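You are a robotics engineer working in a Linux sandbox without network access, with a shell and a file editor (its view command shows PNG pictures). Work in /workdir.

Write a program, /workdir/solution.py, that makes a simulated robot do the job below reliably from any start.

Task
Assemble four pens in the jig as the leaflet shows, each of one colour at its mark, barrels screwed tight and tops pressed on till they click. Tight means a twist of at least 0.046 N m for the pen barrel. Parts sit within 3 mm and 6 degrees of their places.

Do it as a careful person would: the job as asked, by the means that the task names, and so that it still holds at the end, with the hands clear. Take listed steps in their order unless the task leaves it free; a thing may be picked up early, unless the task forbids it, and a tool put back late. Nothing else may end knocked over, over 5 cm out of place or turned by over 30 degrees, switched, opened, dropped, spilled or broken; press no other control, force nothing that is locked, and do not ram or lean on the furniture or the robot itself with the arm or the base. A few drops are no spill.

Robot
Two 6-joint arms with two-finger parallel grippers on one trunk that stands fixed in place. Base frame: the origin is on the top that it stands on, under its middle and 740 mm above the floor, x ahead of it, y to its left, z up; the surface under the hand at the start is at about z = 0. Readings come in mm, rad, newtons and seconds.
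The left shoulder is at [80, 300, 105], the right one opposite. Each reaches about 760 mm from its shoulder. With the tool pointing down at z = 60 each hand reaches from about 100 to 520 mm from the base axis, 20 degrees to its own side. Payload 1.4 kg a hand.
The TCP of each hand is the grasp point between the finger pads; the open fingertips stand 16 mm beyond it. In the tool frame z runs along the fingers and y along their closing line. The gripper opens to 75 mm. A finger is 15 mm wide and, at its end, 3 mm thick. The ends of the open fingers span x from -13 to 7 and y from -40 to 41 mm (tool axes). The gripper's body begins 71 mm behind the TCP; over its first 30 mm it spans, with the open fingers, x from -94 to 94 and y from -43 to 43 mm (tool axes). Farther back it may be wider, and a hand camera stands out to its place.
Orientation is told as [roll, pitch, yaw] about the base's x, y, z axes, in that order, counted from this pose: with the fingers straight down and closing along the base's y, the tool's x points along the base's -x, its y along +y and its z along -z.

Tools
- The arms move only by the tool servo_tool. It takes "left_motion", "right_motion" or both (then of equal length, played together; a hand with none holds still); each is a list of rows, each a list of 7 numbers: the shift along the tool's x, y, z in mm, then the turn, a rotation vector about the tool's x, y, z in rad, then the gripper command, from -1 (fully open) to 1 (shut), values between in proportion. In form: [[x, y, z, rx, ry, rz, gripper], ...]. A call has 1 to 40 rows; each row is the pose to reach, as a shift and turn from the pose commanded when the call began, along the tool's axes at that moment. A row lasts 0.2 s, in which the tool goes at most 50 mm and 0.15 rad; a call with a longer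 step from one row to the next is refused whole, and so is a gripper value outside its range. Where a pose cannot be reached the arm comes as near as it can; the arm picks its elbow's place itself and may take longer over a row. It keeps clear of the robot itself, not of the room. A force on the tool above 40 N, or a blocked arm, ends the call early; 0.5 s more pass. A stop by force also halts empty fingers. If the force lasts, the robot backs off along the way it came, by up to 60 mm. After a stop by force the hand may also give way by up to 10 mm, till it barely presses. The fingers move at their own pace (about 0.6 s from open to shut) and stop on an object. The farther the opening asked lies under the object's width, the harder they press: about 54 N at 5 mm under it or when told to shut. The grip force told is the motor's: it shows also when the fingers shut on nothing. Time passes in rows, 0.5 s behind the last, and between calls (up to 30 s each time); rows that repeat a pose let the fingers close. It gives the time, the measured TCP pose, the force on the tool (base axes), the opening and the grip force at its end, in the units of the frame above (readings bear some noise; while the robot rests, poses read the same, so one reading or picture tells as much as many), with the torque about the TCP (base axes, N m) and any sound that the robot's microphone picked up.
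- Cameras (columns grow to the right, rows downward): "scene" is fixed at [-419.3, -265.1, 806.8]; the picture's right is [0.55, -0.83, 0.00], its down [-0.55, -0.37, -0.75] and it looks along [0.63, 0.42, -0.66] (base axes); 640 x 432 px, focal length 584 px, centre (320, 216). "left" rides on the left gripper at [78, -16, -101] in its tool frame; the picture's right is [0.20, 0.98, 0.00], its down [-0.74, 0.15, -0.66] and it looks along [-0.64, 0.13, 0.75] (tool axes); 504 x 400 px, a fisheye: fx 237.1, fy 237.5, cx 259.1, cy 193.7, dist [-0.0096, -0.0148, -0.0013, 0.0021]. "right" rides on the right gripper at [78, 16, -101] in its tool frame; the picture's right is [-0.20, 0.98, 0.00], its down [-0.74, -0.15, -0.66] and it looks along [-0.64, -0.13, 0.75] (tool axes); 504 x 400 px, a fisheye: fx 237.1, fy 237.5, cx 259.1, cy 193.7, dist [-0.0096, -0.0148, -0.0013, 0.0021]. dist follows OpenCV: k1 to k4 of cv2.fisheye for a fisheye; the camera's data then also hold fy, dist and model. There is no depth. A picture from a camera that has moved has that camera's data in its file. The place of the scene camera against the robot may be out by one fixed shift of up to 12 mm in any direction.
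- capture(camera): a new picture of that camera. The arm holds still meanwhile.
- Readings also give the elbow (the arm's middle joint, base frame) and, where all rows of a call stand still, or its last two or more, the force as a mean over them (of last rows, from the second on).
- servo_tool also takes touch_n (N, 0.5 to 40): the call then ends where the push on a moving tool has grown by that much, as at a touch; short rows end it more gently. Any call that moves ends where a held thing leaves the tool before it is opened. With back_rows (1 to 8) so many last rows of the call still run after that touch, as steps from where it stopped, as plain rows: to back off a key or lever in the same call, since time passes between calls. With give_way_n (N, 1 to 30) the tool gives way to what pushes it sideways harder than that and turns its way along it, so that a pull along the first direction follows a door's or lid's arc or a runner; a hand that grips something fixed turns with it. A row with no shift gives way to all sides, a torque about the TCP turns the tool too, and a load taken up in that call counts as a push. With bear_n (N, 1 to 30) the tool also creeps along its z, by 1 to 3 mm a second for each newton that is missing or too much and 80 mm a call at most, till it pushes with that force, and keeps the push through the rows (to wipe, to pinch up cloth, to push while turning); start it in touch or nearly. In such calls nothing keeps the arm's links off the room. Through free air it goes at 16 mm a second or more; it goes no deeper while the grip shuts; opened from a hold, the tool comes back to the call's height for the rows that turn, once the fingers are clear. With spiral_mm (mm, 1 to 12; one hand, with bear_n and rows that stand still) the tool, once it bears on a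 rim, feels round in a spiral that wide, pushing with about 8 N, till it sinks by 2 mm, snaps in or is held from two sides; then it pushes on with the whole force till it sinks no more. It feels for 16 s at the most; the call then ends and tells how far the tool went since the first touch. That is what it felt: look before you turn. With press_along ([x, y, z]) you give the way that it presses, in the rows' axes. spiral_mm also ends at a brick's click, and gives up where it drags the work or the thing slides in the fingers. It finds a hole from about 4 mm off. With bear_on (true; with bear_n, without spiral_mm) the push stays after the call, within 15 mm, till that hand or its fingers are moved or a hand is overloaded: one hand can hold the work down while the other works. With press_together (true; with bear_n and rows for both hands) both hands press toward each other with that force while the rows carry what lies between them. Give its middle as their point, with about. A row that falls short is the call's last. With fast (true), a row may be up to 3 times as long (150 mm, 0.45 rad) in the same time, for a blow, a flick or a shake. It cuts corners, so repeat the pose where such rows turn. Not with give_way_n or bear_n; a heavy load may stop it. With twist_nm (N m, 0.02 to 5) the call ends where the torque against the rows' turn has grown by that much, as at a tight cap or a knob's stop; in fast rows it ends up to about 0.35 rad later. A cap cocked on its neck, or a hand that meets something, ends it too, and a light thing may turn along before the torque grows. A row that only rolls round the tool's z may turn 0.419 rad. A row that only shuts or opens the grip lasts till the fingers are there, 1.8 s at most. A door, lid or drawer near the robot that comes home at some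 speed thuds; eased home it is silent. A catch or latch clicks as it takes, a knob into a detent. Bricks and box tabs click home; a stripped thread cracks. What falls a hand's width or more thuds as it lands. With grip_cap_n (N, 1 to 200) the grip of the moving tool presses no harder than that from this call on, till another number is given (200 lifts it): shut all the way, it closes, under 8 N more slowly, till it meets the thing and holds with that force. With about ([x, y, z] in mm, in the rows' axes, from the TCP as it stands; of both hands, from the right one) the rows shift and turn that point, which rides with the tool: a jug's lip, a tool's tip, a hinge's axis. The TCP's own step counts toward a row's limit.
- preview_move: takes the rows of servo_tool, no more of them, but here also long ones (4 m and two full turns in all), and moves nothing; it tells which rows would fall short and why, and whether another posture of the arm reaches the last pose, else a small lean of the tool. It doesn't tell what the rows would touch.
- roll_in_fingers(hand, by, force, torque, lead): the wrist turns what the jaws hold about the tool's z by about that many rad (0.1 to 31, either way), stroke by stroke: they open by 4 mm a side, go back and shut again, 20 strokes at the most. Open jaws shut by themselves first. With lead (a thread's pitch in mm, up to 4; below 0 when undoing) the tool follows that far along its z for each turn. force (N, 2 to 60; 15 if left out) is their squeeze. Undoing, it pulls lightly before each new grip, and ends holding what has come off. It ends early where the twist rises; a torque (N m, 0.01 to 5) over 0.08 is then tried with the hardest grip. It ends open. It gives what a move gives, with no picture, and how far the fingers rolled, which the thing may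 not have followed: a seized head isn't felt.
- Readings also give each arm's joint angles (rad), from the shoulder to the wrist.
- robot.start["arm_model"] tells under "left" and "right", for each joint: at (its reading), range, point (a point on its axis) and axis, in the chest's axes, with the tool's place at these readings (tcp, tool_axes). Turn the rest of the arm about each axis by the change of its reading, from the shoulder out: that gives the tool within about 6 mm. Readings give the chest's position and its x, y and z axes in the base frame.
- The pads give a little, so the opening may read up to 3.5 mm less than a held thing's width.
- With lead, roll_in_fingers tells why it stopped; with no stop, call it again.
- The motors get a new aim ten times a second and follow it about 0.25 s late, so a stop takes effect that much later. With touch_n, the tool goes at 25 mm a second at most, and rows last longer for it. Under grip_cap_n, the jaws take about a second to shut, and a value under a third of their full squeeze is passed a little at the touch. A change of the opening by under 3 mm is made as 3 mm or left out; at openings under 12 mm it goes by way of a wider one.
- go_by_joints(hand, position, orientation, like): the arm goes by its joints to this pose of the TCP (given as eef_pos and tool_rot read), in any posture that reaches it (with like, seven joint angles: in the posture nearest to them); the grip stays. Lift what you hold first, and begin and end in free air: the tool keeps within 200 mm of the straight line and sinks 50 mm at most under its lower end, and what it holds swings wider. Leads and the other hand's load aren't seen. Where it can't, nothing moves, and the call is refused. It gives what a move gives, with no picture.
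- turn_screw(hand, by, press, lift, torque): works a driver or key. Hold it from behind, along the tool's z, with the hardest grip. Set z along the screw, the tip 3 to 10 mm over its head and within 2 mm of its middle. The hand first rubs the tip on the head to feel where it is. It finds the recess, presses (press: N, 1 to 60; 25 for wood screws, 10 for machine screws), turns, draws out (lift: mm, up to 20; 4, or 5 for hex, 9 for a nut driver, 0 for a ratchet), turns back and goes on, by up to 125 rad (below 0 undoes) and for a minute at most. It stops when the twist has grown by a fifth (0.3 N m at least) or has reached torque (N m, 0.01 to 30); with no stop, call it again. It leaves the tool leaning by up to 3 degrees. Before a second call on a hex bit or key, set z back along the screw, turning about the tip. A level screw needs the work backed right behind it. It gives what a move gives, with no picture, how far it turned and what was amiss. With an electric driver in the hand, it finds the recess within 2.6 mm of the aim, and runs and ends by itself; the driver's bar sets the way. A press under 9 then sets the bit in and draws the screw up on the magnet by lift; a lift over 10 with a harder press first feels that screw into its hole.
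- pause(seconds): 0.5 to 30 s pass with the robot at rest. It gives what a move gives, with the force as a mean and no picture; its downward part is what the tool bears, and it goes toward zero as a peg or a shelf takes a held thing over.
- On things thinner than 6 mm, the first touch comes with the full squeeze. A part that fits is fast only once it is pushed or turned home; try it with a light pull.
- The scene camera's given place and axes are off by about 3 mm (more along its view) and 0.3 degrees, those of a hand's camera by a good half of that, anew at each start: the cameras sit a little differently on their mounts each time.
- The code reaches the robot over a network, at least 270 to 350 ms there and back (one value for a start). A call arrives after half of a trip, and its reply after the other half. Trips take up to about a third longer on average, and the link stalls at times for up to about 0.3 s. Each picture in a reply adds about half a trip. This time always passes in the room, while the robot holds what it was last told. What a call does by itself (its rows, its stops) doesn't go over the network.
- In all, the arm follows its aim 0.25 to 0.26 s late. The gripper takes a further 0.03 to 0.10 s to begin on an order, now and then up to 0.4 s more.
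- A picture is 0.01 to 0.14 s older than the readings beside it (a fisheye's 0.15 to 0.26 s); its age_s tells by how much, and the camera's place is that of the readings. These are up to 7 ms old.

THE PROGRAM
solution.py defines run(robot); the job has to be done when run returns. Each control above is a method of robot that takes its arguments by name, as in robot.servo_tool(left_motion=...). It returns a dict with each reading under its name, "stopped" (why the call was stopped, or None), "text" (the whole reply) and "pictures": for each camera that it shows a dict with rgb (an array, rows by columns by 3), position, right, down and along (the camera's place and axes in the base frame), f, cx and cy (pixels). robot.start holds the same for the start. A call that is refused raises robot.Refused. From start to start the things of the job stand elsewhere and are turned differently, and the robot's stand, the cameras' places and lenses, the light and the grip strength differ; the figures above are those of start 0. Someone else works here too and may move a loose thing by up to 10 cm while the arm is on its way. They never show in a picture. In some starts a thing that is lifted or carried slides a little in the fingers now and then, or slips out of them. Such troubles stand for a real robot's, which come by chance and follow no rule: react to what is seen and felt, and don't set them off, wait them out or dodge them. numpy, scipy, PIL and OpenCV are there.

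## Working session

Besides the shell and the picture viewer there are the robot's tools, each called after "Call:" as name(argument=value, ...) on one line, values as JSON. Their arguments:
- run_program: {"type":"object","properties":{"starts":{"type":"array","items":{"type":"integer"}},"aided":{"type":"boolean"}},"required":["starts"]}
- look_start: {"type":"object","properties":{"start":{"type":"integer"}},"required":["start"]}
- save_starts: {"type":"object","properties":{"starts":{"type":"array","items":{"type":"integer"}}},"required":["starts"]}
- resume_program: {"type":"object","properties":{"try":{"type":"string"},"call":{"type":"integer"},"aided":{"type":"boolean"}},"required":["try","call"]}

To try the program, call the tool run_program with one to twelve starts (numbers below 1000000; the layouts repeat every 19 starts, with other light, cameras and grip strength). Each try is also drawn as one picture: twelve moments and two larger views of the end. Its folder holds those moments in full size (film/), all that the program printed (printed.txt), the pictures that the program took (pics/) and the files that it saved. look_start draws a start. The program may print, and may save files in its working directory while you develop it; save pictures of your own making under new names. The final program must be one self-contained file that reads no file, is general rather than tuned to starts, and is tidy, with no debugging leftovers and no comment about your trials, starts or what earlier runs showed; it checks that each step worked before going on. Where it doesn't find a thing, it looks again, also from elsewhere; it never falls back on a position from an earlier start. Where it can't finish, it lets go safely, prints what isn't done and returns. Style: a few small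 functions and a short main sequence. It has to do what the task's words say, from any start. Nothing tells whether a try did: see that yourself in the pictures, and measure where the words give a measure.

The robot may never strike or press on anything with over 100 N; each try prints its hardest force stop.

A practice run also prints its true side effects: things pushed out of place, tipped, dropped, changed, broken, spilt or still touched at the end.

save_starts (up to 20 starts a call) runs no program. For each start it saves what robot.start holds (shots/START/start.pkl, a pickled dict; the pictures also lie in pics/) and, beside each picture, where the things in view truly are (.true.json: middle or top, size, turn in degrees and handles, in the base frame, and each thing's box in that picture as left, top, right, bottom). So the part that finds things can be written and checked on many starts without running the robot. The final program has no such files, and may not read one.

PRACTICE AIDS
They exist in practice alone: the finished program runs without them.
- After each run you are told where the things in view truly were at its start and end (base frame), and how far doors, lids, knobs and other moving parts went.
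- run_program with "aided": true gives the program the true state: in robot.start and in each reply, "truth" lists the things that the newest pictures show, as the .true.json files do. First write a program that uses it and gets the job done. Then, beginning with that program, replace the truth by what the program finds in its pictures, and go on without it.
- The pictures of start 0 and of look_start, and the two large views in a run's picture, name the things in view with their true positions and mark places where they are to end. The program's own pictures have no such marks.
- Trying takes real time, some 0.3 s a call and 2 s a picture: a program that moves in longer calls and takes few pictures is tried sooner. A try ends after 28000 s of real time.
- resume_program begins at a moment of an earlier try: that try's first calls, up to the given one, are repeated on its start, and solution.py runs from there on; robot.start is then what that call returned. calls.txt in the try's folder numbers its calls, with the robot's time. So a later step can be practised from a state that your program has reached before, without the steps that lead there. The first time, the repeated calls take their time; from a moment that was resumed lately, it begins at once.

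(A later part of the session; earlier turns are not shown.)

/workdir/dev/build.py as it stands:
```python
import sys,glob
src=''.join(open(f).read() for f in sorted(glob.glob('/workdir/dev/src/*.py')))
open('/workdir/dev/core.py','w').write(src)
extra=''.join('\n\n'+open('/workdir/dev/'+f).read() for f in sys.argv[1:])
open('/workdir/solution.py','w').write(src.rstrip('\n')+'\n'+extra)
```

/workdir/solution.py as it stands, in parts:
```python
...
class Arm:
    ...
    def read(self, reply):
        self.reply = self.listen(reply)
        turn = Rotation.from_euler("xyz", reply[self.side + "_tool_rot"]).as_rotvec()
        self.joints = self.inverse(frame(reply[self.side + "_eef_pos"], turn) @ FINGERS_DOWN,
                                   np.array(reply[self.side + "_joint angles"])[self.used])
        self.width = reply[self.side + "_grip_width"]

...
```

```bash
cd /workdir/dev && cat src/5_*.py; cat hard.py
```

```text
# ---------------------------------------------------------------- the job

# pinch, nose (the end that goes in first): heights on the part. width, squeeze: of the grasp.
# summit (of the pen so far), mouth (what the nose goes into), seat (the part's foot when in): heights over the table.
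# slack: the difference in height that tells in from out. symmetry: the turn after which the part fits again.
# headings: of the hand at the rack, turned inward; the best first.
Recipe = namedtuple("Recipe", "pinch nose width squeeze summit mouth seat slack symmetry headings")
RECIPES = {
    "grip": Recipe(42, 0, 12.5, 25, 34, 34, 4, 5, np.pi / 3, (0.6, 1.65, -0.45)),
    "refill": Recipe(86, 0, 4.7, 20, 64, 64, 18, 5, 0.01, (0.5, 0, 1, -0.3, -0.5)),
    "barrel": Recipe(59, 0, 12.8, 25, 116, 64, 59, 2.7, 0.01, (0.7, 1.2, 0.2, 1.7)),
    "top": Recipe(41.5, 22, 12.0, 50, 126, 126, 96.5, 3.5, 2 * np.pi, (1.22, 1.57, 1.92)),
}
HOVER = 14  # of a part's foot over its pen, on arrival
AJAR = 36  # the fingers' opening round a part
SCREWED_SEAT = 56
TIGHT = 0.055  # N m more than a free turn takes; the task asks for 0.046


def turned(pose, hold, heading, symmetry):
    """A part's pose, turned by whole symmetries till the hand that holds it points nearest to heading."""
    now = bearing(-(pose @ inv(hold))[:3, 0])
    return pose @ frame(turn=Z * symmetry * np.round(wrap(heading - now) / symmetry))


def on_axis(bench, colour, height):
    """An upright pose on a pen's axis, turned as the parts are to be. Only a refill's free end is a guide."""
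    socket = bench.socket(colour)
    guide = [socket, *(part.pose for part in bench.pens[colour] if part.kind != "refill" or height > 90)][-1]
    return upright(apply(guide, Z * (height - guide[2, 3])), bearing(socket[:, 1]))


def carrying(bench, arm, part, height, hold=None):
    """The tool's pose that puts the held part's nose on its pen's axis at some height."""
    recipe, place = RECIPES[part.kind], on_axis(bench, part.colour, height)
    hold = arm.hold if hold is None else hold
    return turned(place, hold, arm.heading(place), recipe.symmetry) @ frame(-Z * recipe.nose) @ inv(hold)


def plan_grasps(bench, part):
    """Arms, each with a pose on the part from which it reaches the pen too; the nearest and least leaning first."""
    recipe, start = RECIPES[part.kind], upright(part.point(0), bearing(part.pose[:, 0]))

    def gets_away(arm, grasp):
        return arm.margin(arm.raised(grasp, bench.clearance(arm) + recipe.pinch - 10)) > 0.03

    def choices(arm, heading):
        for tilt in np.arange(0.1, 0.85, 0.04):
            hold = PINCH @ inv(attitude(heading * (part.kind == "top"), tilt)) @ frame(-Z * recipe.pinch)
            grasp = turned(start, hold, heading, recipe.symmetry) @ inv(hold)
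            end = carrying(bench, arm, part, recipe.summit + recipe.nose + HOVER, hold)
            cramp = max(0.09 - min(map(arm.margin, (grasp, frame(35 * Z) @ grasp, end))), 0)
            if cramp < 0.05 and bench.has_room(grasp, AJAR, part) and gets_away(arm, grasp):
                far = max(norm(pose[:2, 3] - arm.pivots[0, :2]) for pose in (grasp, end))
                yield tilt + far / 500 + 20 * cramp, frame(-apply(start, Z * recipe.pinch)) @ grasp
                if not cramp:
                    return

    plans = []
    for arm, (rank, inward) in itertools.product(bench.arms, enumerate(recipe.headings)):
        if start[1, 3] * arm.outward > -CROSSING:
            best = sorted(choices(arm, -arm.outward * inward), key=first)[:1]
            plans += [(cost + 0.15 * rank, arm, grasp) for cost, grasp in best]
    if not plans:
        raise Trouble("it is out of reach")
    return [plan[1:] for plan in sorted(plans, key=first)]


def approach(bench, arm, part, grasp, pinch):
    """Brings the open fingers round a part. grasp is the tool's pose about the point to pinch."""
    def goal():
        return frame(part.point(pinch)) @ grasp

    seated = part in bench.pens[part.colour]
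    loose = [] if seated else [play_of([part], part.pose, (0.5, 0.5, 0), (0.01, 0.01, 0))]
    arm.opening = AJAR
    bench.go(arm, arm.raised(goal(), goal()[2, 3] + 35))
    for tries in range(11):
        bench.look([arm, bench.other(arm)] if seated else [arm], part.colour, loose)
        if bench.support[part] < 5:
            raise Trouble("it is not where it was seen")
        if (abs(apply(inv(arm.pose), goal()[:3, 3])) < np.add((1.7, 0.35, 1.5), 0.01 * tries ** 2)).all():
            return
        arm.settle(arm.line(goal(), 12))
    raise Trouble("the hand does not come to rest at it")


def check_hold(arm, part):
    if abs(arm.width - RECIPES[part.kind].width) > 2:
        arm.held = None
        raise Trouble("it is not in the fingers")


def take(arm, part, force):
    arm.hold = inv(arm.pose) @ part.pose
    arm.hold[1, 3] -= apply(arm.hold, Z * RECIPES[part.kind].pinch)[1]
    arm.grip(0, force)
    check_hold(arm, part)


def let_go(arm):
    arm.grip(AJAR)
    arm.held = None
    arm.lift(30, 8)


def at_thread(bench, part):
    """Whether a barrel is down at its grip. Lifted far from there, it might take the grip along."""
    return part.kind == "barrel" and bench.at_pen(part) and part.point(0)[2] < RECIPES["barrel"].mouth + 15


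def draw_out(bench, arm, part):
    """Lifts a held part straight out of its rack or its pen."""
    if not bench.at_pen(part):
        arm.lift(36, 6)
    elif not at_thread(bench, part):
        arm.lift(RECIPES[part.kind].summit + HOVER - part.point(0)[2], 5)


def pick(bench, part, attempt):
    """Takes a part from its rack, or from a pen where it sits badly; returns the arm that holds it."""
    recipe, plans = RECIPES[part.kind], plan_grasps(bench, part)
    arm, grasp = plans[attempt % len(plans)]
    approach(bench, arm, part, grasp, recipe.pinch)
    take(arm, part, recipe.squeeze)
    arm.held = part
    draw_out(bench, arm, part)
    check_hold(arm, part)
    return arm


def nose(arm, part):
    return apply(arm.pose @ arm.hold, Z * RECIPES[part.kind].nose)


def line_up(bench, arm, part, mouth):
    """Hovers the held part's nose just over what it goes into, at that height."""
    def miss():
        return norm((nose(arm, part) - on_axis(bench, part.colour, mouth)[:3, 3])[:2])

    for tries in range(6):
        for _ in range(3):
            arm.settle(arm.line(carrying(bench, arm, part, mouth + 6), 8))
            if miss() < 1.1:
                break
        check_hold(arm, part)
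        bench.look([arm, bench.other(arm)], part.colour)
        if miss() < 1.4 + 0.3 * tries:
            return
    raise Trouble("the hand does not come to rest over its pen")


def lower(bench, arm, part, height, pace, **manner):
    """Moves the nose along the pen's axis toward a height; returns the height that it gets to."""
    arm.move(arm.line(carrying(bench, arm, part, height), pace), **manner)
    check_hold(arm, part)
    return nose(arm, part)[2]


def feel(bench, arm, part, height):
    """Rubs the nose round on the rim that it bears on, out and back in a spiral, so that it can drop in."""
    pose, steps = carrying(bench, arm, part, height) @ arm.hold, np.arange(61)
    shifts = np.interp(steps, (0, 36, 60), (0.3, 2.5, 0)) * np.exp(1j * steps * np.pi / 4)
    twists = 0.2 * np.sin(steps * np.pi / 10)
    arm.move(arm.through(frame((shift.real, shift.imag, 0)) @ pose @ frame(turn=Z * twist) @ inv(arm.hold)
                         for shift, twist in zip(shifts, twists)), shake=0.8)


def enter(bench, arm, part, mouth):
    """Eases the nose into what lies at a height, and tells whether it went in."""
    def sinks():
        return lower(bench, arm, part, mouth - 9, 1.5) < mouth - RECIPES[part.kind].slack

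    line_up(bench, arm, part, mouth)
    if not sinks():
        feel(bench, arm, part, mouth - 6)
        return sinks()
    return True


def lead_in(bench, arm, part):
    """Brings a barrel down over the refill, or a top's clip down beside the barrel."""
    recipe = RECIPES[part.kind]
    if part.kind == "barrel":
        if not enter(bench, arm, part, recipe.summit):
            raise Trouble("it does not go over the refill")
        lower(bench, arm, part, recipe.mouth + 14, 4)
    if part.kind == "top":
        aside = frame(2 * -part.pose[:3, 1] * (1, 1, 0))
        arm.settle(arm.line(aside @ carrying(bench, arm, part, recipe.mouth + recipe.nose + 6)))
        arm.move(arm.line(aside @ carrying(bench, arm, part, recipe.mouth + 8), 3))


def slide_home(bench, arm, part):
    """Slides a part down to its seat, jiggling it; a grip is twisted till its hexagon takes."""
    recipe = RECIPES[part.kind]
    bottom = recipe.seat + recipe.nose
    if recipe.mouth > bottom + 24:
        lower(bench, arm, part, bottom + 14, 4)
    lower(bench, arm, part, bottom - 4, 1.5, shake=0.6, rest=6)
    for angle in (0, 0.1, -0.1, 0.25, -0.25, 0.5, -0.5) if part.kind == "grip" else ():
        if nose(arm, part)[2] > bottom + 3:
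            pose = carrying(bench, arm, part, bottom - 4) @ arm.hold @ frame(turn=Z * angle) @ inv(arm.hold)
            arm.move(arm.line(pose, swing=0.03), shake=1, rest=10)
    return click(bench, arm, part) if part.kind == "top" else nose(arm, part)[2] < bottom + recipe.slack


def set_upright(bench, arm, top):
    """Brings a gripped top, and with it the pen, over the middle of the socket, which has some play."""
    socket = bench.socket(top.colour)
    goal = upright(apply(socket, Z * RECIPES["top"].seat), bearing(socket[:, 1])) @ inv(arm.hold)
    for _ in range(4):
        arm.settle(arm.line(goal))
        if norm((arm.pose - goal)[:2, 3]) < 0.7:
            return


def click(bench, arm, top):
    """Presses a top harder and harder till it is heard to snap in."""
    posture = arm.joints
    for force in (14, 22, 28, 34, 38):
        arm.press(posture, force)
        if "snap" in arm.heard:
            break
    arm.press(posture, 0)
    if "snap" in arm.heard:
        set_upright(bench, arm, top)
    return "snap" in arm.heard


def insert(bench, arm, part):
    recipe, far = RECIPES[part.kind], not at_thread(bench, part)
    if far:
        bench.go(arm, carrying(bench, arm, part, recipe.summit + recipe.nose + HOVER))
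        check_hold(arm, part)
    bench.stand_by(bench.other(arm), on_axis(bench, part.colour, recipe.summit))
    bench.look([arm, bench.other(arm)], part.colour)
    if far:
        lead_in(bench, arm, part)
    for _ in range(3):
        if enter(bench, arm, part, recipe.mouth) and slide_home(bench, arm, part):
            return let_go(arm)
        lower(bench, arm, part, recipe.mouth + 7, 3)
    raise Trouble("it does not go in")


def sits(bench, part):
    """Whether a part is seen to sit in its pen. One that stands too high is noted as loose there."""
    recipe, pen = RECIPES[part.kind], bench.pens[part.colour]
    if part not in pen and bench.at_pen(part) and not bench.holder(part):
        bench.seat(part, recipe.seat)
        bench.look(bench.by_distance(part.pose), part.colour)
        score, rise = max((match(bench.views, part, frame(up * Z) @ part.pose, bench.bodies), up)
                          for up in range(0, 24, 2))
        snapped = any("snap" in arm.heard for arm in bench.arms)
        if not (snapped if part.kind == "top" else score > 0.3 and rise < recipe.slack):
            bench.unseat(part, rise)
    return part in pen


def add(bench, part, attempt):
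    if not sits(bench, part):
        for arm in bench.arms:
            arm.heard = ""
        insert(bench, bench.holder(part) or pick(bench, part, attempt), part)
        if not sits(bench, part):
            raise Trouble("it does not sit right")


def screw(bench, barrel, attempt):
    """Turns a barrel down in strokes, till the fingers slip on it at more than the twist that is asked.

    The first strokes tell what a free turn takes; if it may be tight already, they are made with open fingers."""
    socket, idle = bench.socket(barrel.colour), 4 * (attempt > 0)

    def grasp(roll, height):
        return frame(apply(socket, Z * height)) @ attitude(arm.heading(socket) + roll, tilt) @ inv(PINCH)

    for tilt, arm in itertools.product(np.arange(0, 0.4, 0.04), bench.by_distance(socket)):
        if arm.margin(grasp(0, 109)) > 0.07:
            break
    bench.park(bench.other(arm))
    approach(bench, arm, barrel, attitude(arm.heading(socket), tilt) @ inv(PINCH), 50)
    twists = []
    for stroke in range(-idle, 16):
        arm.roll(grasp(1.45, 109), 0.26, 32)
        squeeze = np.interp(stroke, (6, 7, 12), (28, 38, 48))
        twists.append(arm.roll(grasp(-1.45, 106), 0.2, 32 * (stroke < 0), squeeze))
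        spare = np.interp(stroke, (8, 13), (0.03, 0))
        tight = stroke >= 8 and np.mean(twists[-3:]) - np.median(twists[:5]) > TIGHT + spare
        if tight:
            break
    arm.roll(grasp(0, 109), 0.26, AJAR)
    bench.seat(barrel, SCREWED_SEAT)
    if not tight:
        raise Trouble("it does not get tight")


def cap(bench, top, attempt):
    """Fits a top; as the push leaves the pen leaning, takes it again lightly and sets it upright."""
    add(bench, top, attempt)
    plans = plan_grasps(bench, top)
    arm, grasp = plans[attempt // 2 % len(plans)]
    bench.stand_by(bench.other(arm), top.pose)
    approach(bench, arm, top, grasp, RECIPES["top"].pinch)
    take(arm, top, 15)
    set_upright(bench, arm, top)
    let_go(arm)
    bench.look([arm, bench.other(arm)], top.colour)
    place = apply(bench.socket(top.colour), Z * top.point(30)[2])
    if norm((top.point(30) - place)[:2]) > 1.6 + 0.15 * attempt:
        raise Trouble("its pen leans")


def back_off(bench):
    """After trouble, draws a held part out of its pen and lets go of anything else in the fingers."""
    for arm in bench.arms:
        if arm.held:
            arm.held.pose = arm.pose @ arm.hold
        if not arm.opening and (not arm.held or at_thread(bench, arm.held) or "snap" in arm.heard):
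            let_go(arm)
        elif arm.held:
            draw_out(bench, arm, arm.held)


def put_back(bench, arm, place):
    """Stands the held part in its rack again."""
    try:
        bench.go(arm, frame(40 * Z) @ place @ inv(arm.hold))
        for _ in range(2):
            bench.look([arm], arm.held.colour)
            arm.settle(arm.line(frame(36 * Z) @ place @ inv(arm.hold)))
        arm.move(arm.line(place @ inv(arm.hold), 1.5), shake=1, rest=8)
    finally:
        arm.held.pose = place
        let_go(arm)


def persist(step, bench, part):
    """Tries a step a few times and tells whether it worked."""
    place = part.pose
    for attempt in range(6):
        try:
            step(bench, part, attempt)
            return True
        except Trouble as trouble:
            print(f"{part}: {trouble}")
            with suppress(Trouble):
                back_off(bench)
    if bench.holder(part):
        with suppress(Trouble):
            put_back(bench, bench.holder(part), place)
    return False


def assemble(bench):
    """The leaflet's steps, each for all four pens. Returns the pens that got stuck, with the step."""
    stuck = {}
    for step, kind in (add, "grip"), (add, "refill"), (add, "barrel"), (screw, "barrel"), (cap, "top"):
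        rack = bench.rows[kind][0].pose
        for colour in sorted(COLOURS, key=lambda colour: -norm((bench.socket(colour) - rack)[:2, 3])):
            if colour not in stuck and not persist(step, bench, bench.part(kind, colour)):
                stuck[colour] = f"{'tightening' if step is screw else 'fitting'} its {kind}"
    return stuck


def run(robot):
    bench = Bench(robot)
    try:
        bench.survey()
        stuck = assemble(bench)
    except Trouble as trouble:
        stuck = dict.fromkeys(COLOURS, f"the start: {trouble}")
    for arm in bench.arms:
        arm.opening = OPEN
        with suppress(Trouble):
            bench.park(arm)
    for colour, step in stuck.items():
        print(f"Not done: the {colour} pen, from {step}")
    if not stuck:
        print("All four pens are assembled.")
# experiment: after the usual screwing, three more strokes with the hardest grip, noting the barrel's true yaw
_screw = screw
def screw(bench, barrel, attempt):
    _screw(bench, barrel, attempt)
    socket = bench.socket(barrel.colour)
    def grasp(roll, height):
        return frame(apply(socket, Z * height)) @ attitude(arm.heading(socket) + roll, tilt) @ inv(PINCH)
    for tilt, arm in itertools.product(np.arange(0, 0.4, 0.04), bench.by_distance(socket)):
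        if arm.margin(grasp(0, 109)) > 0.07: break
    def yaws():
        T = arm.robot.capture(camera='scene').get('truth') or []
        T += arm.robot.capture(camera=arm.side).get('truth') or []
        return {t['name'][4:]: t['yaw'] for t in T if t['name'] in ('pen barrel', 'pen grip') and abs(t['centre'][1] - socket[1, 3]) < 20 and abs(t['centre'][0] - socket[0, 3]) < 25}
    out = [yaws()]
    for k in range(3):
        arm.roll(grasp(1.45, 109), 0.26, 32)
        out.append((round(arm.roll(grasp(-1.45, 106), 0.2, 0, 200), 3), arm.reply[arm.side + '_gripper_force']))
    arm.roll(grasp(0, 109), 0.26, AJAR)
    print('  HARD', barrel, arm.side, out, yaws())
```

```bash
cd /workdir/dev && cp -r src src_022 && sed -i 's/(6, 7, 12), (28, 38, 48))/(6, 7, 12), (28, 42, 54))/' src/5_job.py && grep -n "squeeze = " src/5_job.py && python3 build.py && python3 -c "import ast;ast.parse(open('/workdir/solution.py').read())" && wc -l /workdir/solution.py && tail -5 /workdir/solution.py && ls /workdir
```

```text
287:        squeeze = np.interp(stroke, (6, 7, 12), (28, 42, 54))
1273 /workdir/solution.py
            bench.park(arm)
    for colour, step in stuck.items():
        print(f"Not done: the {colour} pen, from {step}")
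    if not stuck:
        print("All four pens are assembled.")
dev
pics
runs
shots
solution.py
start0
```

Call:
run_program(starts=[200,201,202,203,204,205,206,207,208,209,212,215], aided=false)

```text
start 200: the program ran to its end; ended at 2258 s after 732 calls; force stops 0; side effects: none; picture: runs/023_start200/film.png
truly, at the start (base frame, mm): pen grip middle [255.0, 205.0, 33.0], turned -90.0 degrees; ink refill middle [204.0, 264.0, 52.0], turned -90.0 degrees; pen grip middle [155.0, 205.0, 33.0], turned -80.0 degrees; ink refill middle [304.0, 264.0, 52.0], turned -90.0 degrees; pen grip middle [305.0, 205.0, 33.0], turned -70.0 degrees; ink refill middle [154.0, 264.0, 52.0], turned -90.0 degrees; pen grip middle [205.0, 205.0, 33.0], turned -60.0 degrees; ink refill middle [254.0, 264.0, 52.0], turned -90.0 degrees; pen barrel middle [305.0, -160.0, 38.0], turned -90.0 degrees; pen top middle [155.0, -232.0, 42.0], turned -90.0 degrees; pen barrel middle [205.0, -160.0, 38.0], turned -90.0 degrees; pen top middle [255.0, -232.0, 42.0], turned -90.0 degrees; pen barrel middle [255.0, -160.0, 38.0], turned -90.0 degrees; pen top middle [205.0, -232.0, 42.0], turned -90.0 degrees; pen barrel middle [155.0, -160.0, 38.0], turned -90.0 degrees; pen top middle [305.0, -232.0, 42.0], turned -90.0 degrees
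truly, at the end (base frame, mm): pen grip middle [180.0, 104.0, 34.0], turned -90.0 degrees; pen grip middle [180.0, 48.0, 34.0], turned -30.0 degrees; pen grip middle [180.0, -8.0, 34.0], turned -90.0 degrees; pen grip middle [180.0, -64.0, 34.0], turned -28.0 degrees; pen barrel middle [180.0, 104.0, 91.0], turned -47.0 degrees; pen top middle [180.0, 101.0, 124.0], turned -90.0 degrees; pen barrel middle [180.0, 48.0, 91.0], turned -60.0 degrees; pen top middle [180.0, 46.0, 124.0], turned -90.0 degrees; pen barrel middle [180.0, -8.0, 91.0], turned -54.0 degrees; pen top middle [181.0, -10.0, 124.0], turned -91.0 degrees; pen barrel middle [180.0, -64.0, 91.0], turned -71.0 degrees; pen top middle [180.0, -66.0, 124.0], turned -90.0 degrees; large thumb nut middle [230.0, 430.0, 16.0], turned 90.0 degrees; large thumb nut middle [170.0, 430.0, 16.0], turned 90.0 degrees; leaflet middle [482.0, 7.0, 133.0], turned -93.0 degrees; clamp bar middle [360.0, 650.0, 22.0], turned -90.0 degrees
All four pens are assembled.

start 201: the program ran to its end; ended at 2305 s after 742 calls; force stops 0; side effects: none; picture: runs/023_start201/film.png
truly, at the start (base frame, mm): pen grip middle [305.0, 205.0, 33.0], turned -90.0 degrees; ink refill middle [254.0, 264.0, 52.0], turned -90.0 degrees; pen grip middle [205.0, 205.0, 33.0], turned -80.0 degrees; ink refill middle [354.0, 264.0, 52.0], turned -90.0 degrees; pen grip middle [355.0, 205.0, 33.0], turned -70.0 degrees; ink refill middle [204.0, 264.0, 52.0], turned -90.0 degrees; pen grip middle [255.0, 205.0, 33.0], turned -60.0 degrees; ink refill middle [304.0, 264.0, 52.0], turned -90.0 degrees; pen barrel middle [355.0, -160.0, 38.0], turned -90.0 degrees; pen barrel middle [255.0, -160.0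, 38.0], turned -90.0 degrees; pen top middle [305.0, -232.0, 42.0], turned -90.0 degrees; pen barrel middle [305.0, -160.0, 38.0], turned -90.0 degrees; pen top middle [255.0, -232.0, 42.0], turned -90.0 degrees; pen barrel middle [205.0, -160.0, 38.0], turned -90.0 degrees; pen top middle [355.0, -232.0, 42.0], turned -90.0 degrees; large thumb nut middle [280.0, 430.0, 16.0], turned 90.0 degrees
truly, at the end (base frame, mm): pen grip middle [230.0, 104.0, 34.0], turned -90.0 degrees; pen grip middle [230.0, 48.0, 34.0], turned -30.0 degrees; pen grip middle [230.0, -8.0, 34.0], turned -90.0 degrees; pen grip middle [230.0, -64.0, 34.0], turned -89.0 degrees; pen barrel middle [230.0, 104.0, 91.0], turned -54.0 degrees; pen top middle [230.0, 102.0, 124.0], turned -89.0 degrees; pen barrel middle [230.0, 48.0, 91.0], turned -67.0 degrees; pen top middle [230.0, 46.0, 124.0], turned -91.0 degrees; pen barrel middle [230.0, -8.0, 91.0], turned -71.0 degrees; pen top middle [230.0, -10.0, 124.0], turned -91.0 degrees; pen barrel middle [230.0, -64.0, 91.0], turned -68.0 degrees; pen top middle [230.0, -66.0, 124.0], turned -91.0 degrees; large thumb nut middle [220.0, 430.0, 16.0], turned 90.0 degrees; large thumb nut middle [280.0, 430.0, 16.0], turned 90.0 degrees; leaflet middle [525.0, 79.0, 133.0], turned -90.0 degrees; clamp bar middle [410.0, 650.0, 22.0], turned -90.0 degrees
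All four pens are assembled.

start 202: the program ran to its end; ended at 2268 s after 750 calls; force stops 0; side effects: none; picture: runs/023_start202/film.png
truly, at the start (base frame, mm): pen grip middle [355.0, 205.0, 33.0], turned -90.0 degrees; ink refill middle [304.0, 264.0, 52.0], turned -90.0 degrees; pen grip middle [255.0, 205.0, 33.0], turned -80.0 degrees; ink refill middle [404.0, 264.0, 52.0], turned -90.0 degrees; pen grip middle [405.0, 205.0, 33.0], turned -70.0 degrees; ink refill middle [254.0, 264.0, 52.0], turned -90.0 degrees; pen grip middle [305.0, 205.0, 33.0], turned -60.0 degrees; ink refill middle [354.0, 264.0, 52.0], turned -90.0 degrees; pen barrel middle [405.0, -160.0, 38.0], turned -90.0 degrees; pen top middle [255.0, -232.0, 42.0], turned -90.0 degrees; pen barrel middle [305.0, -160.0, 38.0], turned -90.0 degrees; pen top middle [355.0, -232.0, 42.0], turned -90.0 degrees; pen barrel middle [355.0, -160.0, 38.0], turned -90.0 degrees; pen top middle [305.0, -232.0, 42.0], turned -90.0 degrees; pen barrel middle [255.0, -160.0, 38.0], turned -90.0 degrees; pen top middle [405.0, -232.0, 42.0], turned -90.0 degrees
truly, at the end (base frame, mm): pen grip middle [280.0, 104.0, 34.0], turned -90.0 degrees; pen grip middle [280.0, 48.0, 34.0], turned -91.0 degrees; pen grip middle [280.0, -8.0, 34.0], turned -90.0 degrees; pen grip middle [280.0, -64.0, 34.0], turned -87.0 degrees; pen barrel middle [280.0, 103.0, 91.0], turned -70.0 degrees; pen top middle [280.0, 101.0, 124.0], turned -91.0 degrees; pen barrel middle [280.0, 48.0, 91.0], turned -75.0 degrees; pen top middle [280.0, 46.0, 124.0], turned -90.0 degrees; pen barrel middle [280.0, -8.0, 91.0], turned -68.0 degrees; pen top middle [280.0, -10.0, 124.0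], turned -90.0 degrees; pen barrel middle [280.0, -64.0, 91.0], turned -75.0 degrees; pen top middle [280.0, -66.0, 124.0], turned -90.0 degrees; large thumb nut middle [270.0, 430.0, 16.0], turned 90.0 degrees; large thumb nut middle [330.0, 430.0, 16.0], turned 90.0 degrees; leaflet middle [568.0, -50.0, 133.0], turned -96.0 degrees
All four pens are assembled.

start 203: the program ran to its end; ended at 2346 s after 774 calls; force stops 0; side effects: none; picture: runs/023_start203/film.png
truly, at the start (base frame, mm): pen grip middle [305.0, 255.0, 33.0], turned -90.0 degrees; ink refill middle [254.0, 314.0, 52.0], turned -90.0 degrees; pen grip middle [205.0, 255.0, 33.0], turned -80.0 degrees; ink refill middle [354.0, 314.0, 52.0], turned -90.0 degrees; pen grip middle [355.0, 255.0, 33.0], turned -70.0 degrees; pen grip middle [255.0, 255.0, 33.0], turned -60.0 degrees; ink refill middle [304.0, 314.0, 52.0], turned -90.0 degrees; pen barrel middle [355.0, -110.0, 38.0], turned -90.0 degrees; pen barrel middle [255.0, -110.0, 38.0], turned -90.0 degrees; pen top middle [305.0, -182.0, 42.0], turned -90.0 degrees; pen barrel middle [305.0, -110.0, 38.0], turned -90.0 degrees; pen top middle [255.0, -182.0, 42.0], turned -90.0 degrees; pen barrel middle [205.0, -110.0, 38.0], turned -90.0 degrees; pen top middle [355.0, -182.0, 42.0], turned -90.0 degrees; leaflet middle [525.0, 137.0, 133.0], turned -93.0 degrees; large thumb nut middle [280.0, 480.0, 16.0], turned 90.0 degrees
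truly, at the end (base frame, mm): pen grip middle [230.0, 154.0, 34.0], turned -90.0 degrees; pen grip middle [230.0, 98.0, 34.0], turned -30.0 degrees; pen grip middle [230.0, 42.0, 34.0], turned -90.0 degrees; pen grip middle [230.0, -14.0, 34.0], turned -90.0 degrees; pen barrel middle [230.0, 154.0, 91.0], turned -94.0 degrees; pen top middle [231.0, 152.0, 124.0], turned -89.0 degrees; pen barrel middle [230.0, 98.0, 91.0], turned -91.0 degrees; pen top middle [230.0, 96.0, 124.0], turned -91.0 degrees; pen barrel middle [230.0, 42.0, 91.0], turned -57.0 degrees; pen top middle [230.0, 40.0, 124.0], turned -91.0 degrees; pen barrel middle [230.0, -14.0, 91.0], turned -63.0 degrees; pen top middle [230.0, -16.0, 124.0], turned -91.0 degrees; large thumb nut middle [220.0, 480.0, 16.0], turned 90.0 degrees; large thumb nut middle [280.0, 480.0, 16.0], turned 90.0 degrees; leaflet middle [525.0, 137.0, 133.0], turned -93.0 degrees
All four pens are assembled.

start 204: the program ran to its end; ended at 2323 s after 751 calls; force stops 0; side effects: none; picture: runs/023_start204/film.png
truly, at the start (base frame, mm): pen grip middle [305.0, 205.0, 33.0], turned -90.0 degrees; ink refill middle [254.0, 264.0, 52.0], turned -90.0 degrees; pen grip middle [205.0, 205.0, 33.0], turned -80.0 degrees; ink refill middle [354.0, 264.0, 52.0], turned -90.0 degrees; pen grip middle [355.0, 205.0, 33.0], turned -70.0 degrees; pen grip middle [255.0, 205.0, 33.0], turned -60.0 degrees; ink refill middle [304.0, 264.0, 52.0], turned -90.0 degrees; pen barrel middle [355.0, -160.0, 38.0], turned -90.0 degrees; pen top middle [205.0, -232.0, 42.0], turned -90.0 degrees; pen barrel middle [255.0, -160.0, 38.0], turned -90.0 degrees; pen top middle [305.0, -232.0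, 42.0], turned -90.0 degrees; pen barrel middle [305.0, -160.0, 38.0], turned -90.0 degrees; pen top middle [255.0, -232.0, 42.0], turned -90.0 degrees; pen barrel middle [205.0, -160.0, 38.0], turned -90.0 degrees; pen top middle [355.0, -232.0, 42.0], turned -90.0 degrees; large thumb nut middle [280.0, 430.0, 16.0], turned 90.0 degrees
truly, at the end (base frame, mm): pen grip middle [230.0, 104.0, 34.0], turned -150.0 degrees; pen grip middle [230.0, 48.0, 34.0], turned -31.0 degrees; pen grip middle [230.0, -8.0, 34.0], turned -90.0 degrees; pen grip middle [230.0, -64.0, 34.0], turned -90.0 degrees; pen barrel middle [230.0, 104.0, 91.0], turned -64.0 degrees; pen top middle [230.0, 102.0, 124.0], turned -91.0 degrees; pen barrel middle [230.0, 48.0, 91.0], turned -71.0 degrees; pen top middle [230.0, 46.0, 124.0], turned -91.0 degrees; pen barrel middle [230.0, -8.0, 91.0], turned -63.0 degrees; pen top middle [230.0, -10.0, 124.0], turned -91.0 degrees; pen barrel middle [230.0, -64.0, 91.0], turned -76.0 degrees; pen top middle [230.0, -66.0, 124.0], turned -91.0 degrees; large thumb nut middle [220.0, 430.0, 16.0], turned 90.0 degrees; large thumb nut middle [280.0, 430.0, 16.0], turned 90.0 degrees; leaflet middle [529.0, -8.0, 133.0], turned -92.0 degrees; clamp bar middle [410.0, 650.0, 22.0], turned -90.0 degrees
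All four pens are assembled.

start 205: the program ran to its end; ended at 2308 s after 767 calls; force stops 0; side effects: none; picture: runs/023_start205/film.png
truly, at the start (base frame, mm): pen grip middle [355.0, 155.0, 33.0], turned -90.0 degrees; ink refill middle [304.0, 214.0, 52.0], turned -90.0 degrees; pen grip middle [255.0, 155.0, 33.0], turned -80.0 degrees; ink refill middle [404.0, 214.0, 52.0], turned -90.0 degrees; pen grip middle [405.0, 155.0, 33.0], turned -70.0 degrees; ink refill middle [254.0, 214.0, 52.0], turned -90.0 degrees; pen grip middle [305.0, 155.0, 33.0], turned -60.0 degrees; ink refill middle [354.0, 214.0, 52.0], turned -90.0 degrees; pen barrel middle [405.0, -210.0, 38.0], turned -90.0 degrees; pen top middle [255.0, -282.0, 42.0], turned -90.0 degrees; pen barrel middle [305.0, -210.0, 38.0], turned -90.0 degrees; pen top middle [355.0, -282.0, 42.0], turned -90.0 degrees; pen barrel middle [355.0, -210.0, 38.0], turned -90.0 degrees; pen top middle [305.0, -282.0, 42.0], turned -90.0 degrees; pen barrel middle [255.0, -210.0, 38.0], turned -90.0 degrees; pen top middle [405.0, -282.0, 42.0], turned -90.0 degrees
truly, at the end (base frame, mm): pen grip middle [280.0, 54.0, 34.0], turned -90.0 degrees; pen grip middle [280.0, -2.0, 34.0], turned -90.0 degrees; pen grip middle [280.0, -58.0, 34.0], turned -90.0 degrees; pen grip middle [280.0, -114.0, 34.0], turned -86.0 degrees; pen barrel middle [280.0, 54.0, 91.0], turned -72.0 degrees; pen top middle [280.0, 52.0, 124.0], turned -90.0 degrees; pen barrel middle [280.0, -2.0, 91.0], turned -87.0 degrees; pen top middle [280.0, -4.0, 124.0], turned -90.0 degrees; pen barrel middle [280.0, -58.0, 91.0], turned -83.0 degrees; pen top middle [280.0, -60.0, 124.0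], turned -90.0 degrees; pen barrel middle [280.0, -114.0, 91.0], turned -87.0 degrees; pen top middle [280.0, -116.0, 124.0], turned -90.0 degrees; large thumb nut middle [330.0, 380.0, 16.0], turned 90.0 degrees; leaflet middle [601.0, 71.0, 133.0], turned -90.0 degrees; clamp bar middle [460.0, 600.0, 22.0], turned -90.0 degrees
All four pens are assembled.

start 206: the program ran to its end; ended at 2300 s after 750 calls; force stops 0; side effects: none; picture: runs/023_start206/film.png
truly, at the start (base frame, mm): pen grip middle [355.0, 155.0, 33.0], turned -90.0 degrees; ink refill middle [304.0, 214.0, 52.0], turned -90.0 degrees; pen grip middle [255.0, 155.0, 33.0], turned -80.0 degrees; ink refill middle [404.0, 214.0, 52.0], turned -90.0 degrees; pen grip middle [405.0, 155.0, 33.0], turned -70.0 degrees; ink refill middle [254.0, 214.0, 52.0], turned -90.0 degrees; pen grip middle [305.0, 155.0, 33.0], turned -60.0 degrees; ink refill middle [354.0, 214.0, 52.0], turned -90.0 degrees; pen barrel middle [405.0, -210.0, 38.0], turned -90.0 degrees; pen top middle [255.0, -282.0, 42.0], turned -90.0 degrees; pen barrel middle [305.0, -210.0, 38.0], turned -90.0 degrees; pen top middle [355.0, -282.0, 42.0], turned -90.0 degrees; pen barrel middle [355.0, -210.0, 38.0], turned -90.0 degrees; pen top middle [305.0, -282.0, 42.0], turned -90.0 degrees; pen barrel middle [255.0, -210.0, 38.0], turned -90.0 degrees; pen top middle [405.0, -282.0, 42.0], turned -90.0 degrees
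truly, at the end (base frame, mm): pen grip middle [280.0, 54.0, 34.0], turned -90.0 degrees; pen grip middle [280.0, -2.0, 34.0], turned -90.0 degrees; pen grip middle [280.0, -58.0, 34.0], turned -89.0 degrees; pen grip middle [280.0, -114.0, 34.0], turned -89.0 degrees; pen barrel middle [280.0, 54.0, 91.0], turned -71.0 degrees; pen top middle [280.0, 52.0, 124.0], turned -90.0 degrees; pen barrel middle [280.0, -2.0, 91.0], turned -76.0 degrees; pen top middle [280.0, -4.0, 124.0], turned -90.0 degrees; pen barrel middle [280.0, -58.0, 91.0], turned -80.0 degrees; pen top middle [280.0, -60.0, 124.0], turned -90.0 degrees; pen barrel middle [280.0, -114.0, 91.0], turned -88.0 degrees; pen top middle [280.0, -116.0, 124.0], turned -91.0 degrees; large thumb nut middle [270.0, 380.0, 16.0], turned 90.0 degrees; large thumb nut middle [330.0, 380.0, 16.0], turned 90.0 degrees; leaflet middle [563.0, -144.0, 133.0], turned -92.0 degrees; clamp bar middle [460.0, 600.0, 22.0], turned -90.0 degrees
All four pens are assembled.

start 207: the program ran to its end; ended at 2277 s after 767 calls; force stops 0; side effects: none; picture: runs/023_start207/film.png
truly, at the start (base frame, mm): pen grip middle [355.0, 155.0, 33.0], turned -90.0 degrees; ink refill middle [304.0, 214.0, 52.0], turned -90.0 degrees; pen grip middle [255.0, 155.0, 33.0], turned -80.0 degrees; ink refill middle [404.0, 214.0, 52.0], turned -90.0 degrees; pen grip middle [405.0, 155.0, 33.0], turned -70.0 degrees; ink refill middle [254.0, 214.0, 52.0], turned -90.0 degrees; pen grip middle [305.0, 155.0, 33.0], turned -60.0 degrees; ink refill middle [354.0, 214.0, 52.0], turned -90.0 degrees; pen barrel middle [405.0, -210.0, 38.0], turned -90.0 degrees; pen top middle [255.0, -282.0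, 42.0], turned -90.0 degrees; pen barrel middle [305.0, -210.0, 38.0], turned -90.0 degrees; pen top middle [355.0, -282.0, 42.0], turned -90.0 degrees; pen barrel middle [355.0, -210.0, 38.0], turned -90.0 degrees; pen top middle [305.0, -282.0, 42.0], turned -90.0 degrees; pen barrel middle [255.0, -210.0, 38.0], turned -90.0 degrees; pen top middle [405.0, -282.0, 42.0], turned -90.0 degrees
truly, at the end (base frame, mm): pen grip middle [280.0, 54.0, 34.0], turned -150.0 degrees; pen grip middle [280.0, -2.0, 34.0], turned -90.0 degrees; pen grip middle [280.0, -58.0, 34.0], turned -90.0 degrees; pen grip middle [280.0, -114.0, 34.0], turned -88.0 degrees; pen barrel middle [280.0, 54.0, 91.0], turned -82.0 degrees; pen top middle [280.0, 52.0, 124.0], turned -91.0 degrees; pen barrel middle [280.0, -2.0, 91.0], turned -77.0 degrees; pen top middle [280.0, -4.0, 124.0], turned -91.0 degrees; pen barrel middle [280.0, -59.0, 91.0], turned -82.0 degrees; pen top middle [281.0, -61.0, 124.0], turned -90.0 degrees; pen barrel middle [280.0, -114.0, 91.0], turned -99.0 degrees; pen top middle [280.0, -116.0, 124.0], turned -95.0 degrees; large thumb nut middle [330.0, 380.0, 16.0], turned 90.0 degrees; leaflet middle [597.0, 65.0, 133.0], turned -86.0 degrees; clamp bar middle [460.0, 600.0, 22.0], turned -90.0 degrees
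All four pens are assembled.

start 208: the program ran to its end; ended at 2480 s after 804 calls; force stops 0; side effects: none; picture: runs/023_start208/film.png
truly, at the start (base frame, mm): pen grip middle [305.0, 205.0, 33.0], turned -90.0 degrees; ink refill middle [254.0, 264.0, 52.0], turned -90.0 degrees; ink refill middle [354.0, 264.0, 52.0], turned -90.0 degrees; pen grip middle [355.0, 205.0, 33.0], turned -70.0 degrees; pen grip middle [255.0, 205.0, 33.0], turned -60.0 degrees; ink refill middle [304.0, 264.0, 52.0], turned -90.0 degrees; pen barrel middle [355.0, -160.0, 38.0], turned -90.0 degrees; pen barrel middle [255.0, -160.0, 38.0], turned -90.0 degrees; pen top middle [305.0, -232.0, 42.0], turned -90.0 degrees; pen barrel middle [305.0, -160.0, 38.0], turned -90.0 degrees; pen top middle [255.0, -232.0, 42.0], turned -90.0 degrees; pen barrel middle [205.0, -160.0, 38.0], turned -90.0 degrees; pen top middle [355.0, -232.0, 42.0], turned -90.0 degrees; large thumb nut middle [280.0, 430.0, 16.0], turned 90.0 degrees; large thumb nut middle [220.0, 430.0, 16.0], turned 90.0 degrees; leaflet middle [562.0, -34.0, 133.0], turned -90.0 degrees
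truly, at the end (base frame, mm): pen grip middle [230.0, 104.0, 34.0], turned -90.0 degrees; pen grip middle [230.0, 48.0, 34.0], turned -30.0 degrees; pen grip middle [230.0, -8.0, 34.0], turned -89.0 degrees; pen grip middle [230.0, -64.0, 34.0], turned -88.0 degrees; pen barrel middle [230.0, 104.0, 91.0], turned -54.0 degrees; pen top middle [230.0, 102.0, 124.0], turned -90.0 degrees; pen barrel middle [230.0, 48.0, 91.0], turned -54.0 degrees; pen top middle [230.0, 46.0, 124.0], turned -90.0 degrees; pen barrel middle [230.0, -8.0, 91.0], turned -61.0 degrees; pen top middle [230.0, -10.0, 124.0], turned -90.0 degrees; pen barrel middle [230.0, -64.0, 91.0], turned -65.0 degrees; pen top middle [230.0, -66.0, 124.0], turned -91.0 degrees; large thumb nut middle [280.0, 430.0, 16.0], turned 90.0 degrees; large thumb nut middle [220.0, 430.0, 16.0], turned 90.0 degrees; leaflet middle [562.0, -34.0, 133.0], turned -90.0 degrees; clamp bar middle [410.0, 650.0, 22.0], turned -90.0 degrees
All four pens are assembled.

start 209: the program ran to its end; ended at 2064 s after 700 calls; force stops 0; side effects: none; picture: runs/023_start209/film.png
truly, at the start (base frame, mm): pen grip middle [305.0, 205.0, 33.0], turned -90.0 degrees; ink refill middle [254.0, 264.0, 52.0], turned -90.0 degrees; pen grip middle [205.0, 205.0, 33.0], turned -80.0 degrees; ink refill middle [354.0, 264.0, 52.0], turned -90.0 degrees; pen grip middle [355.0, 205.0, 33.0], turned -70.0 degrees; pen grip middle [255.0, 205.0, 33.0], turned -60.0 degrees; ink refill middle [304.0, 264.0, 52.0], turned -90.0 degrees; pen barrel middle [355.0, -160.0, 38.0], turned -90.0 degrees; pen top middle [205.0, -232.0, 42.0], turned -90.0 degrees; pen barrel middle [255.0, -160.0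, 38.0], turned -90.0 degrees; pen top middle [305.0, -232.0, 42.0], turned -90.0 degrees; pen barrel middle [305.0, -160.0, 38.0], turned -90.0 degrees; pen top middle [255.0, -232.0, 42.0], turned -90.0 degrees; pen barrel middle [205.0, -160.0, 38.0], turned -90.0 degrees; pen top middle [355.0, -232.0, 42.0], turned -90.0 degrees; large thumb nut middle [280.0, 430.0, 16.0], turned 90.0 degrees
truly, at the end (base frame, mm): pen grip middle [230.0, 104.0, 34.0], turned -90.0 degrees; pen grip middle [230.0, 48.0, 34.0], turned -30.0 degrees; pen grip middle [230.0, -8.0, 34.0], turned -90.0 degrees; pen grip middle [230.0, -64.0, 34.0], turned -90.0 degrees; pen barrel middle [230.0, 104.0, 91.0], turned -64.0 degrees; pen top middle [230.0, 102.0, 124.0], turned -90.0 degrees; pen barrel middle [230.0, 48.0, 91.0], turned -68.0 degrees; pen top middle [230.0, 46.0, 124.0], turned -91.0 degrees; pen barrel middle [230.0, -8.0, 91.0], turned -72.0 degrees; pen top middle [230.0, -10.0, 124.0], turned -90.0 degrees; pen barrel middle [230.0, -64.0, 91.0], turned -84.0 degrees; pen top middle [230.0, -66.0, 124.0], turned -90.0 degrees; large thumb nut middle [220.0, 430.0, 16.0], turned 90.0 degrees; large thumb nut middle [280.0, 430.0, 16.0], turned 90.0 degrees; leaflet middle [544.0, -29.0, 133.0], turned -99.0 degrees; clamp bar middle [410.0, 650.0, 22.0], turned -90.0 degrees
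All four pens are assembled.

start 212: the program ran to its end; ended at 2225 s after 732 calls; force stops 0; side effects: none; picture: runs/023_start212/film.png
truly, at the start (base frame, mm): pen grip middle [255.0, 205.0, 33.0], turned -90.0 degrees; ink refill middle [204.0, 264.0, 52.0], turned -90.0 degrees; pen grip middle [155.0, 205.0, 33.0], turned -80.0 degrees; ink refill middle [304.0, 264.0, 52.0], turned -90.0 degrees; pen grip middle [305.0, 205.0, 33.0], turned -70.0 degrees; ink refill middle [154.0, 264.0, 52.0], turned -90.0 degrees; pen grip middle [205.0, 205.0, 33.0], turned -60.0 degrees; ink refill middle [254.0, 264.0, 52.0], turned -90.0 degrees; pen barrel middle [305.0, -160.0, 38.0], turned -90.0 degrees; pen top middle [155.0, -232.0, 42.0], turned -90.0 degrees; pen barrel middle [205.0, -160.0, 38.0], turned -90.0 degrees; pen top middle [255.0, -232.0, 42.0], turned -90.0 degrees; pen barrel middle [255.0, -160.0, 38.0], turned -90.0 degrees; pen top middle [205.0, -232.0, 42.0], turned -90.0 degrees; pen barrel middle [155.0, -160.0, 38.0], turned -90.0 degrees; pen top middle [305.0, -232.0, 42.0], turned -90.0 degrees
truly, at the end (base frame, mm): pen grip middle [180.0, 104.0, 34.0], turned -89.0 degrees; pen grip middle [180.0, 48.0, 34.0], turned -28.0 degrees; pen grip middle [180.0, -8.0, 34.0], turned -89.0 degrees; pen grip middle [180.0, -64.0, 34.0], turned -27.0 degrees; pen barrel middle [180.0, 104.0, 91.0], turned -56.0 degrees; pen top middle [180.0, 102.0, 124.0], turned -90.0 degrees; pen barrel middle [180.0, 48.0, 91.0], turned -60.0 degrees; pen top middle [180.0, 46.0, 124.0], turned -90.0 degrees; pen barrel middle [180.0, -8.0, 91.0], turned -67.0 degrees; pen top middle [180.0, -10.0, 124.0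], turned -90.0 degrees; pen barrel middle [180.0, -64.0, 91.0], turned -56.0 degrees; pen top middle [180.0, -66.0, 124.0], turned -90.0 degrees; large thumb nut middle [230.0, 430.0, 16.0], turned 90.0 degrees; large thumb nut middle [170.0, 430.0, 16.0], turned 90.0 degrees; leaflet middle [491.0, -51.0, 133.0], turned -87.0 degrees; clamp bar middle [360.0, 650.0, 22.0], turned -90.0 degrees
green top: its pen leans
All four pens are assembled.

start 215: the program ran to its end; ended at 2661 s after 840 calls; force stops 0; side effects: none; picture: runs/023_start215/film.png
truly, at the start (base frame, mm): pen grip middle [355.0, 305.0, 33.0], turned -90.0 degrees; ink refill middle [304.0, 364.0, 52.0], turned -90.0 degrees; pen grip middle [255.0, 305.0, 33.0], turned -80.0 degrees; ink refill middle [404.0, 364.0, 52.0], turned -90.0 degrees; pen grip middle [405.0, 305.0, 33.0], turned -70.0 degrees; ink refill middle [254.0, 364.0, 52.0], turned -90.0 degrees; pen grip middle [305.0, 305.0, 33.0], turned -60.0 degrees; ink refill middle [354.0, 364.0, 52.0], turned -90.0 degrees; pen barrel middle [405.0, -60.0, 38.0], turned -90.0 degrees; pen top middle [255.0, -132.0, 42.0], turned -90.0 degrees; pen barrel middle [305.0, -60.0, 38.0], turned -90.0 degrees; pen top middle [355.0, -132.0, 42.0], turned -90.0 degrees; pen barrel middle [355.0, -60.0, 38.0], turned -90.0 degrees; pen top middle [305.0, -132.0, 42.0], turned -90.0 degrees; pen barrel middle [255.0, -60.0, 38.0], turned -90.0 degrees; pen top middle [405.0, -132.0, 42.0], turned -90.0 degrees
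truly, at the end (base frame, mm): pen grip middle [280.0, 204.0, 34.0], turned -91.0 degrees; pen grip middle [280.0, 148.0, 34.0], turned -90.0 degrees; pen grip middle [280.0, 92.0, 34.0], turned -90.0 degrees; pen grip middle [280.0, 36.0, 34.0], turned -90.0 degrees; pen barrel middle [280.0, 204.0, 91.0], turned -77.0 degrees; pen top middle [280.0, 202.0, 124.0], turned -89.0 degrees; pen barrel middle [280.0, 148.0, 91.0], turned -86.0 degrees; pen top middle [280.0, 146.0, 124.0], turned -90.0 degrees; pen barrel middle [280.0, 92.0, 91.0], turned -72.0 degrees; pen top middle [280.0, 90.0, 124.0], turned -90.0 degrees; pen barrel middle [280.0, 36.0, 91.0], turned -74.0 degrees; pen top middle [280.0, 34.0, 124.0], turned -90.0 degrees; large thumb nut middle [270.0, 530.0, 16.0], turned 90.0 degrees; large thumb nut middle [330.0, 530.0, 16.0], turned 90.0 degrees; leaflet middle [598.0, 157.0, 133.0], turned -94.0 degrees
black top: its pen leans
All four pens are assembled.
```

View /workdir/runs/023_start207/film.png

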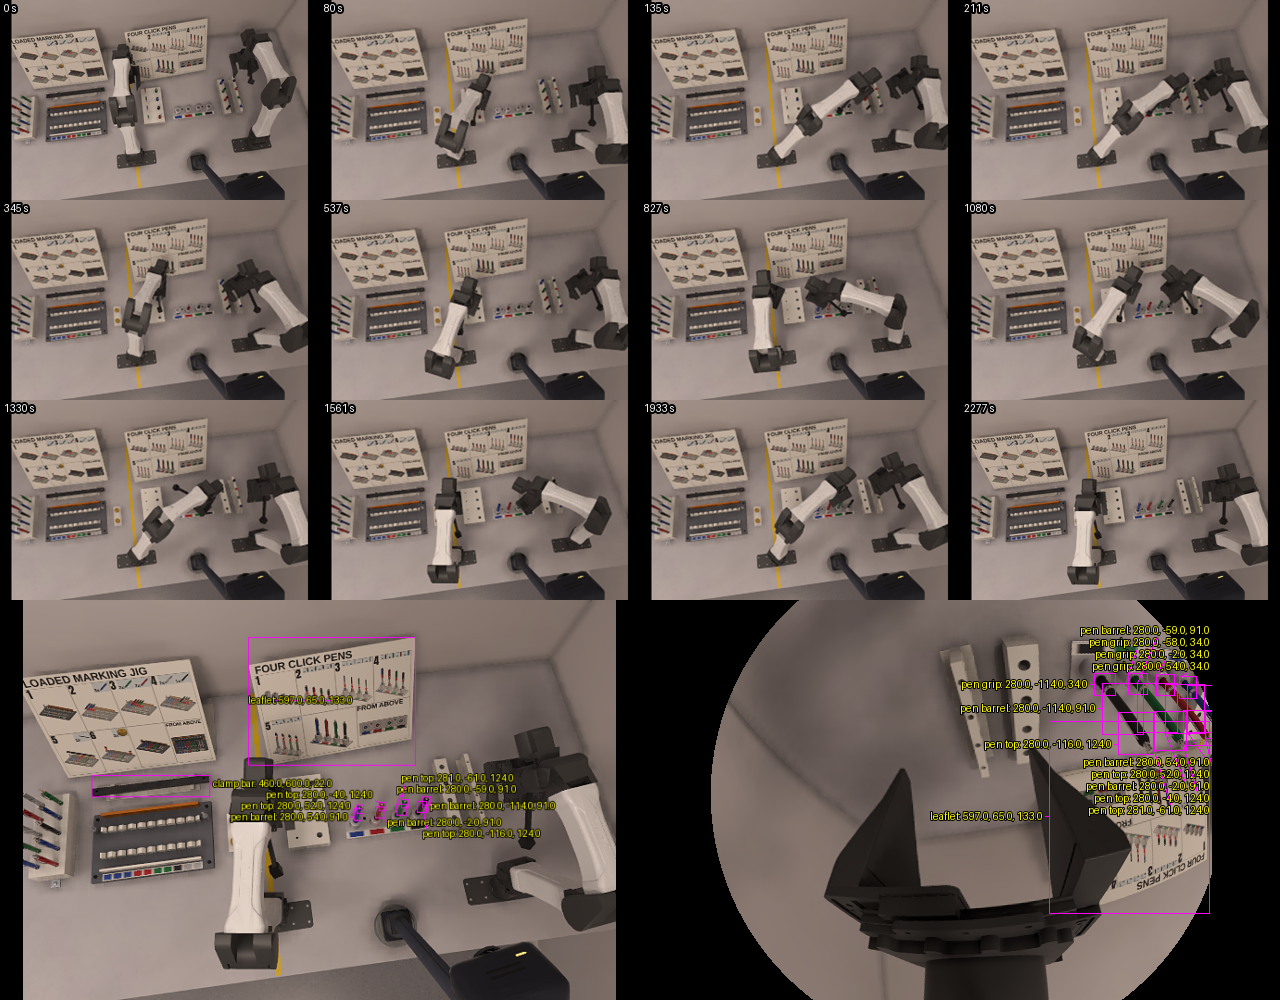

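```bash
cd /workdir/runs/023_start207; ls; ls film; ls pics | tail -8; tail -12 calls.txt | cut -c1-220; cat printed.txt
```

```text
calls.txt
film
film.png
pics
printed.txt
solution.py
00_0s.png
01_80s.png
02_135s.png
03_211s.png
04_345s.png
05_537s.png
06_827s.png
07_1080s.png
08_1330s.png
09_1561s.png
10_1933s.png
11_2277s.png
821_right.json
821_right.png
822_left.json
822_left.png
828_right.json
828_right.png
829_left.json
829_left.png
756 2251.4 s servo_tool
757 2251.7 s capture
758 2252.3 s capture
759 2255.7 s servo_tool
760 2261.7 s servo_tool
761 2263.3 s servo_tool
762 2265.3 s servo_tool
763 2265.7 s capture
764 2266.2 s capture
765 2270.6 s servo_tool
766 2272.2 s servo_tool
767 2276.7 s servo_tool
All four pens are assembled.
```

```bash
cd /workdir/runs && cat > /tmp/endsheet.py <<'E'
import sys,glob,json,os
import numpy as np, cv2
from PIL import Image, ImageDraw
run=sys.argv[1]
tiles=[]
for d in sorted(glob.glob(f'/workdir/runs/{run}_start*')):
    f=sorted(glob.glob(d+'/pics/*.png'),key=lambda p:int(os.path.basename(p).split('_')[0]))[-1]
    im=Image.open(f).convert('RGB')
    a=np.array(im).astype(float)
    r,g,b=a.transpose(2,0,1)
    m=((r>1.8*g)&(r>60))|((g>1.3*r)&(g>40))|((b>1.4*r)&(b>50))
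    ImageDraw.Draw(im).text((5,5),os.path.basename(d)+' '+os.path.basename(f),fill=(255,255,0))
    tiles.append(im)
W,H=tiles[0].size
S=Image.new('RGB',(W*4,H*((len(tiles)+3)//4)))
for k,t in enumerate(tiles): S.paste(t,(W*(k%4),H*(k//4)))
S.save('/tmp/end.png')
E
python3 /tmp/endsheet.py 023
```

```text
(no output)
```

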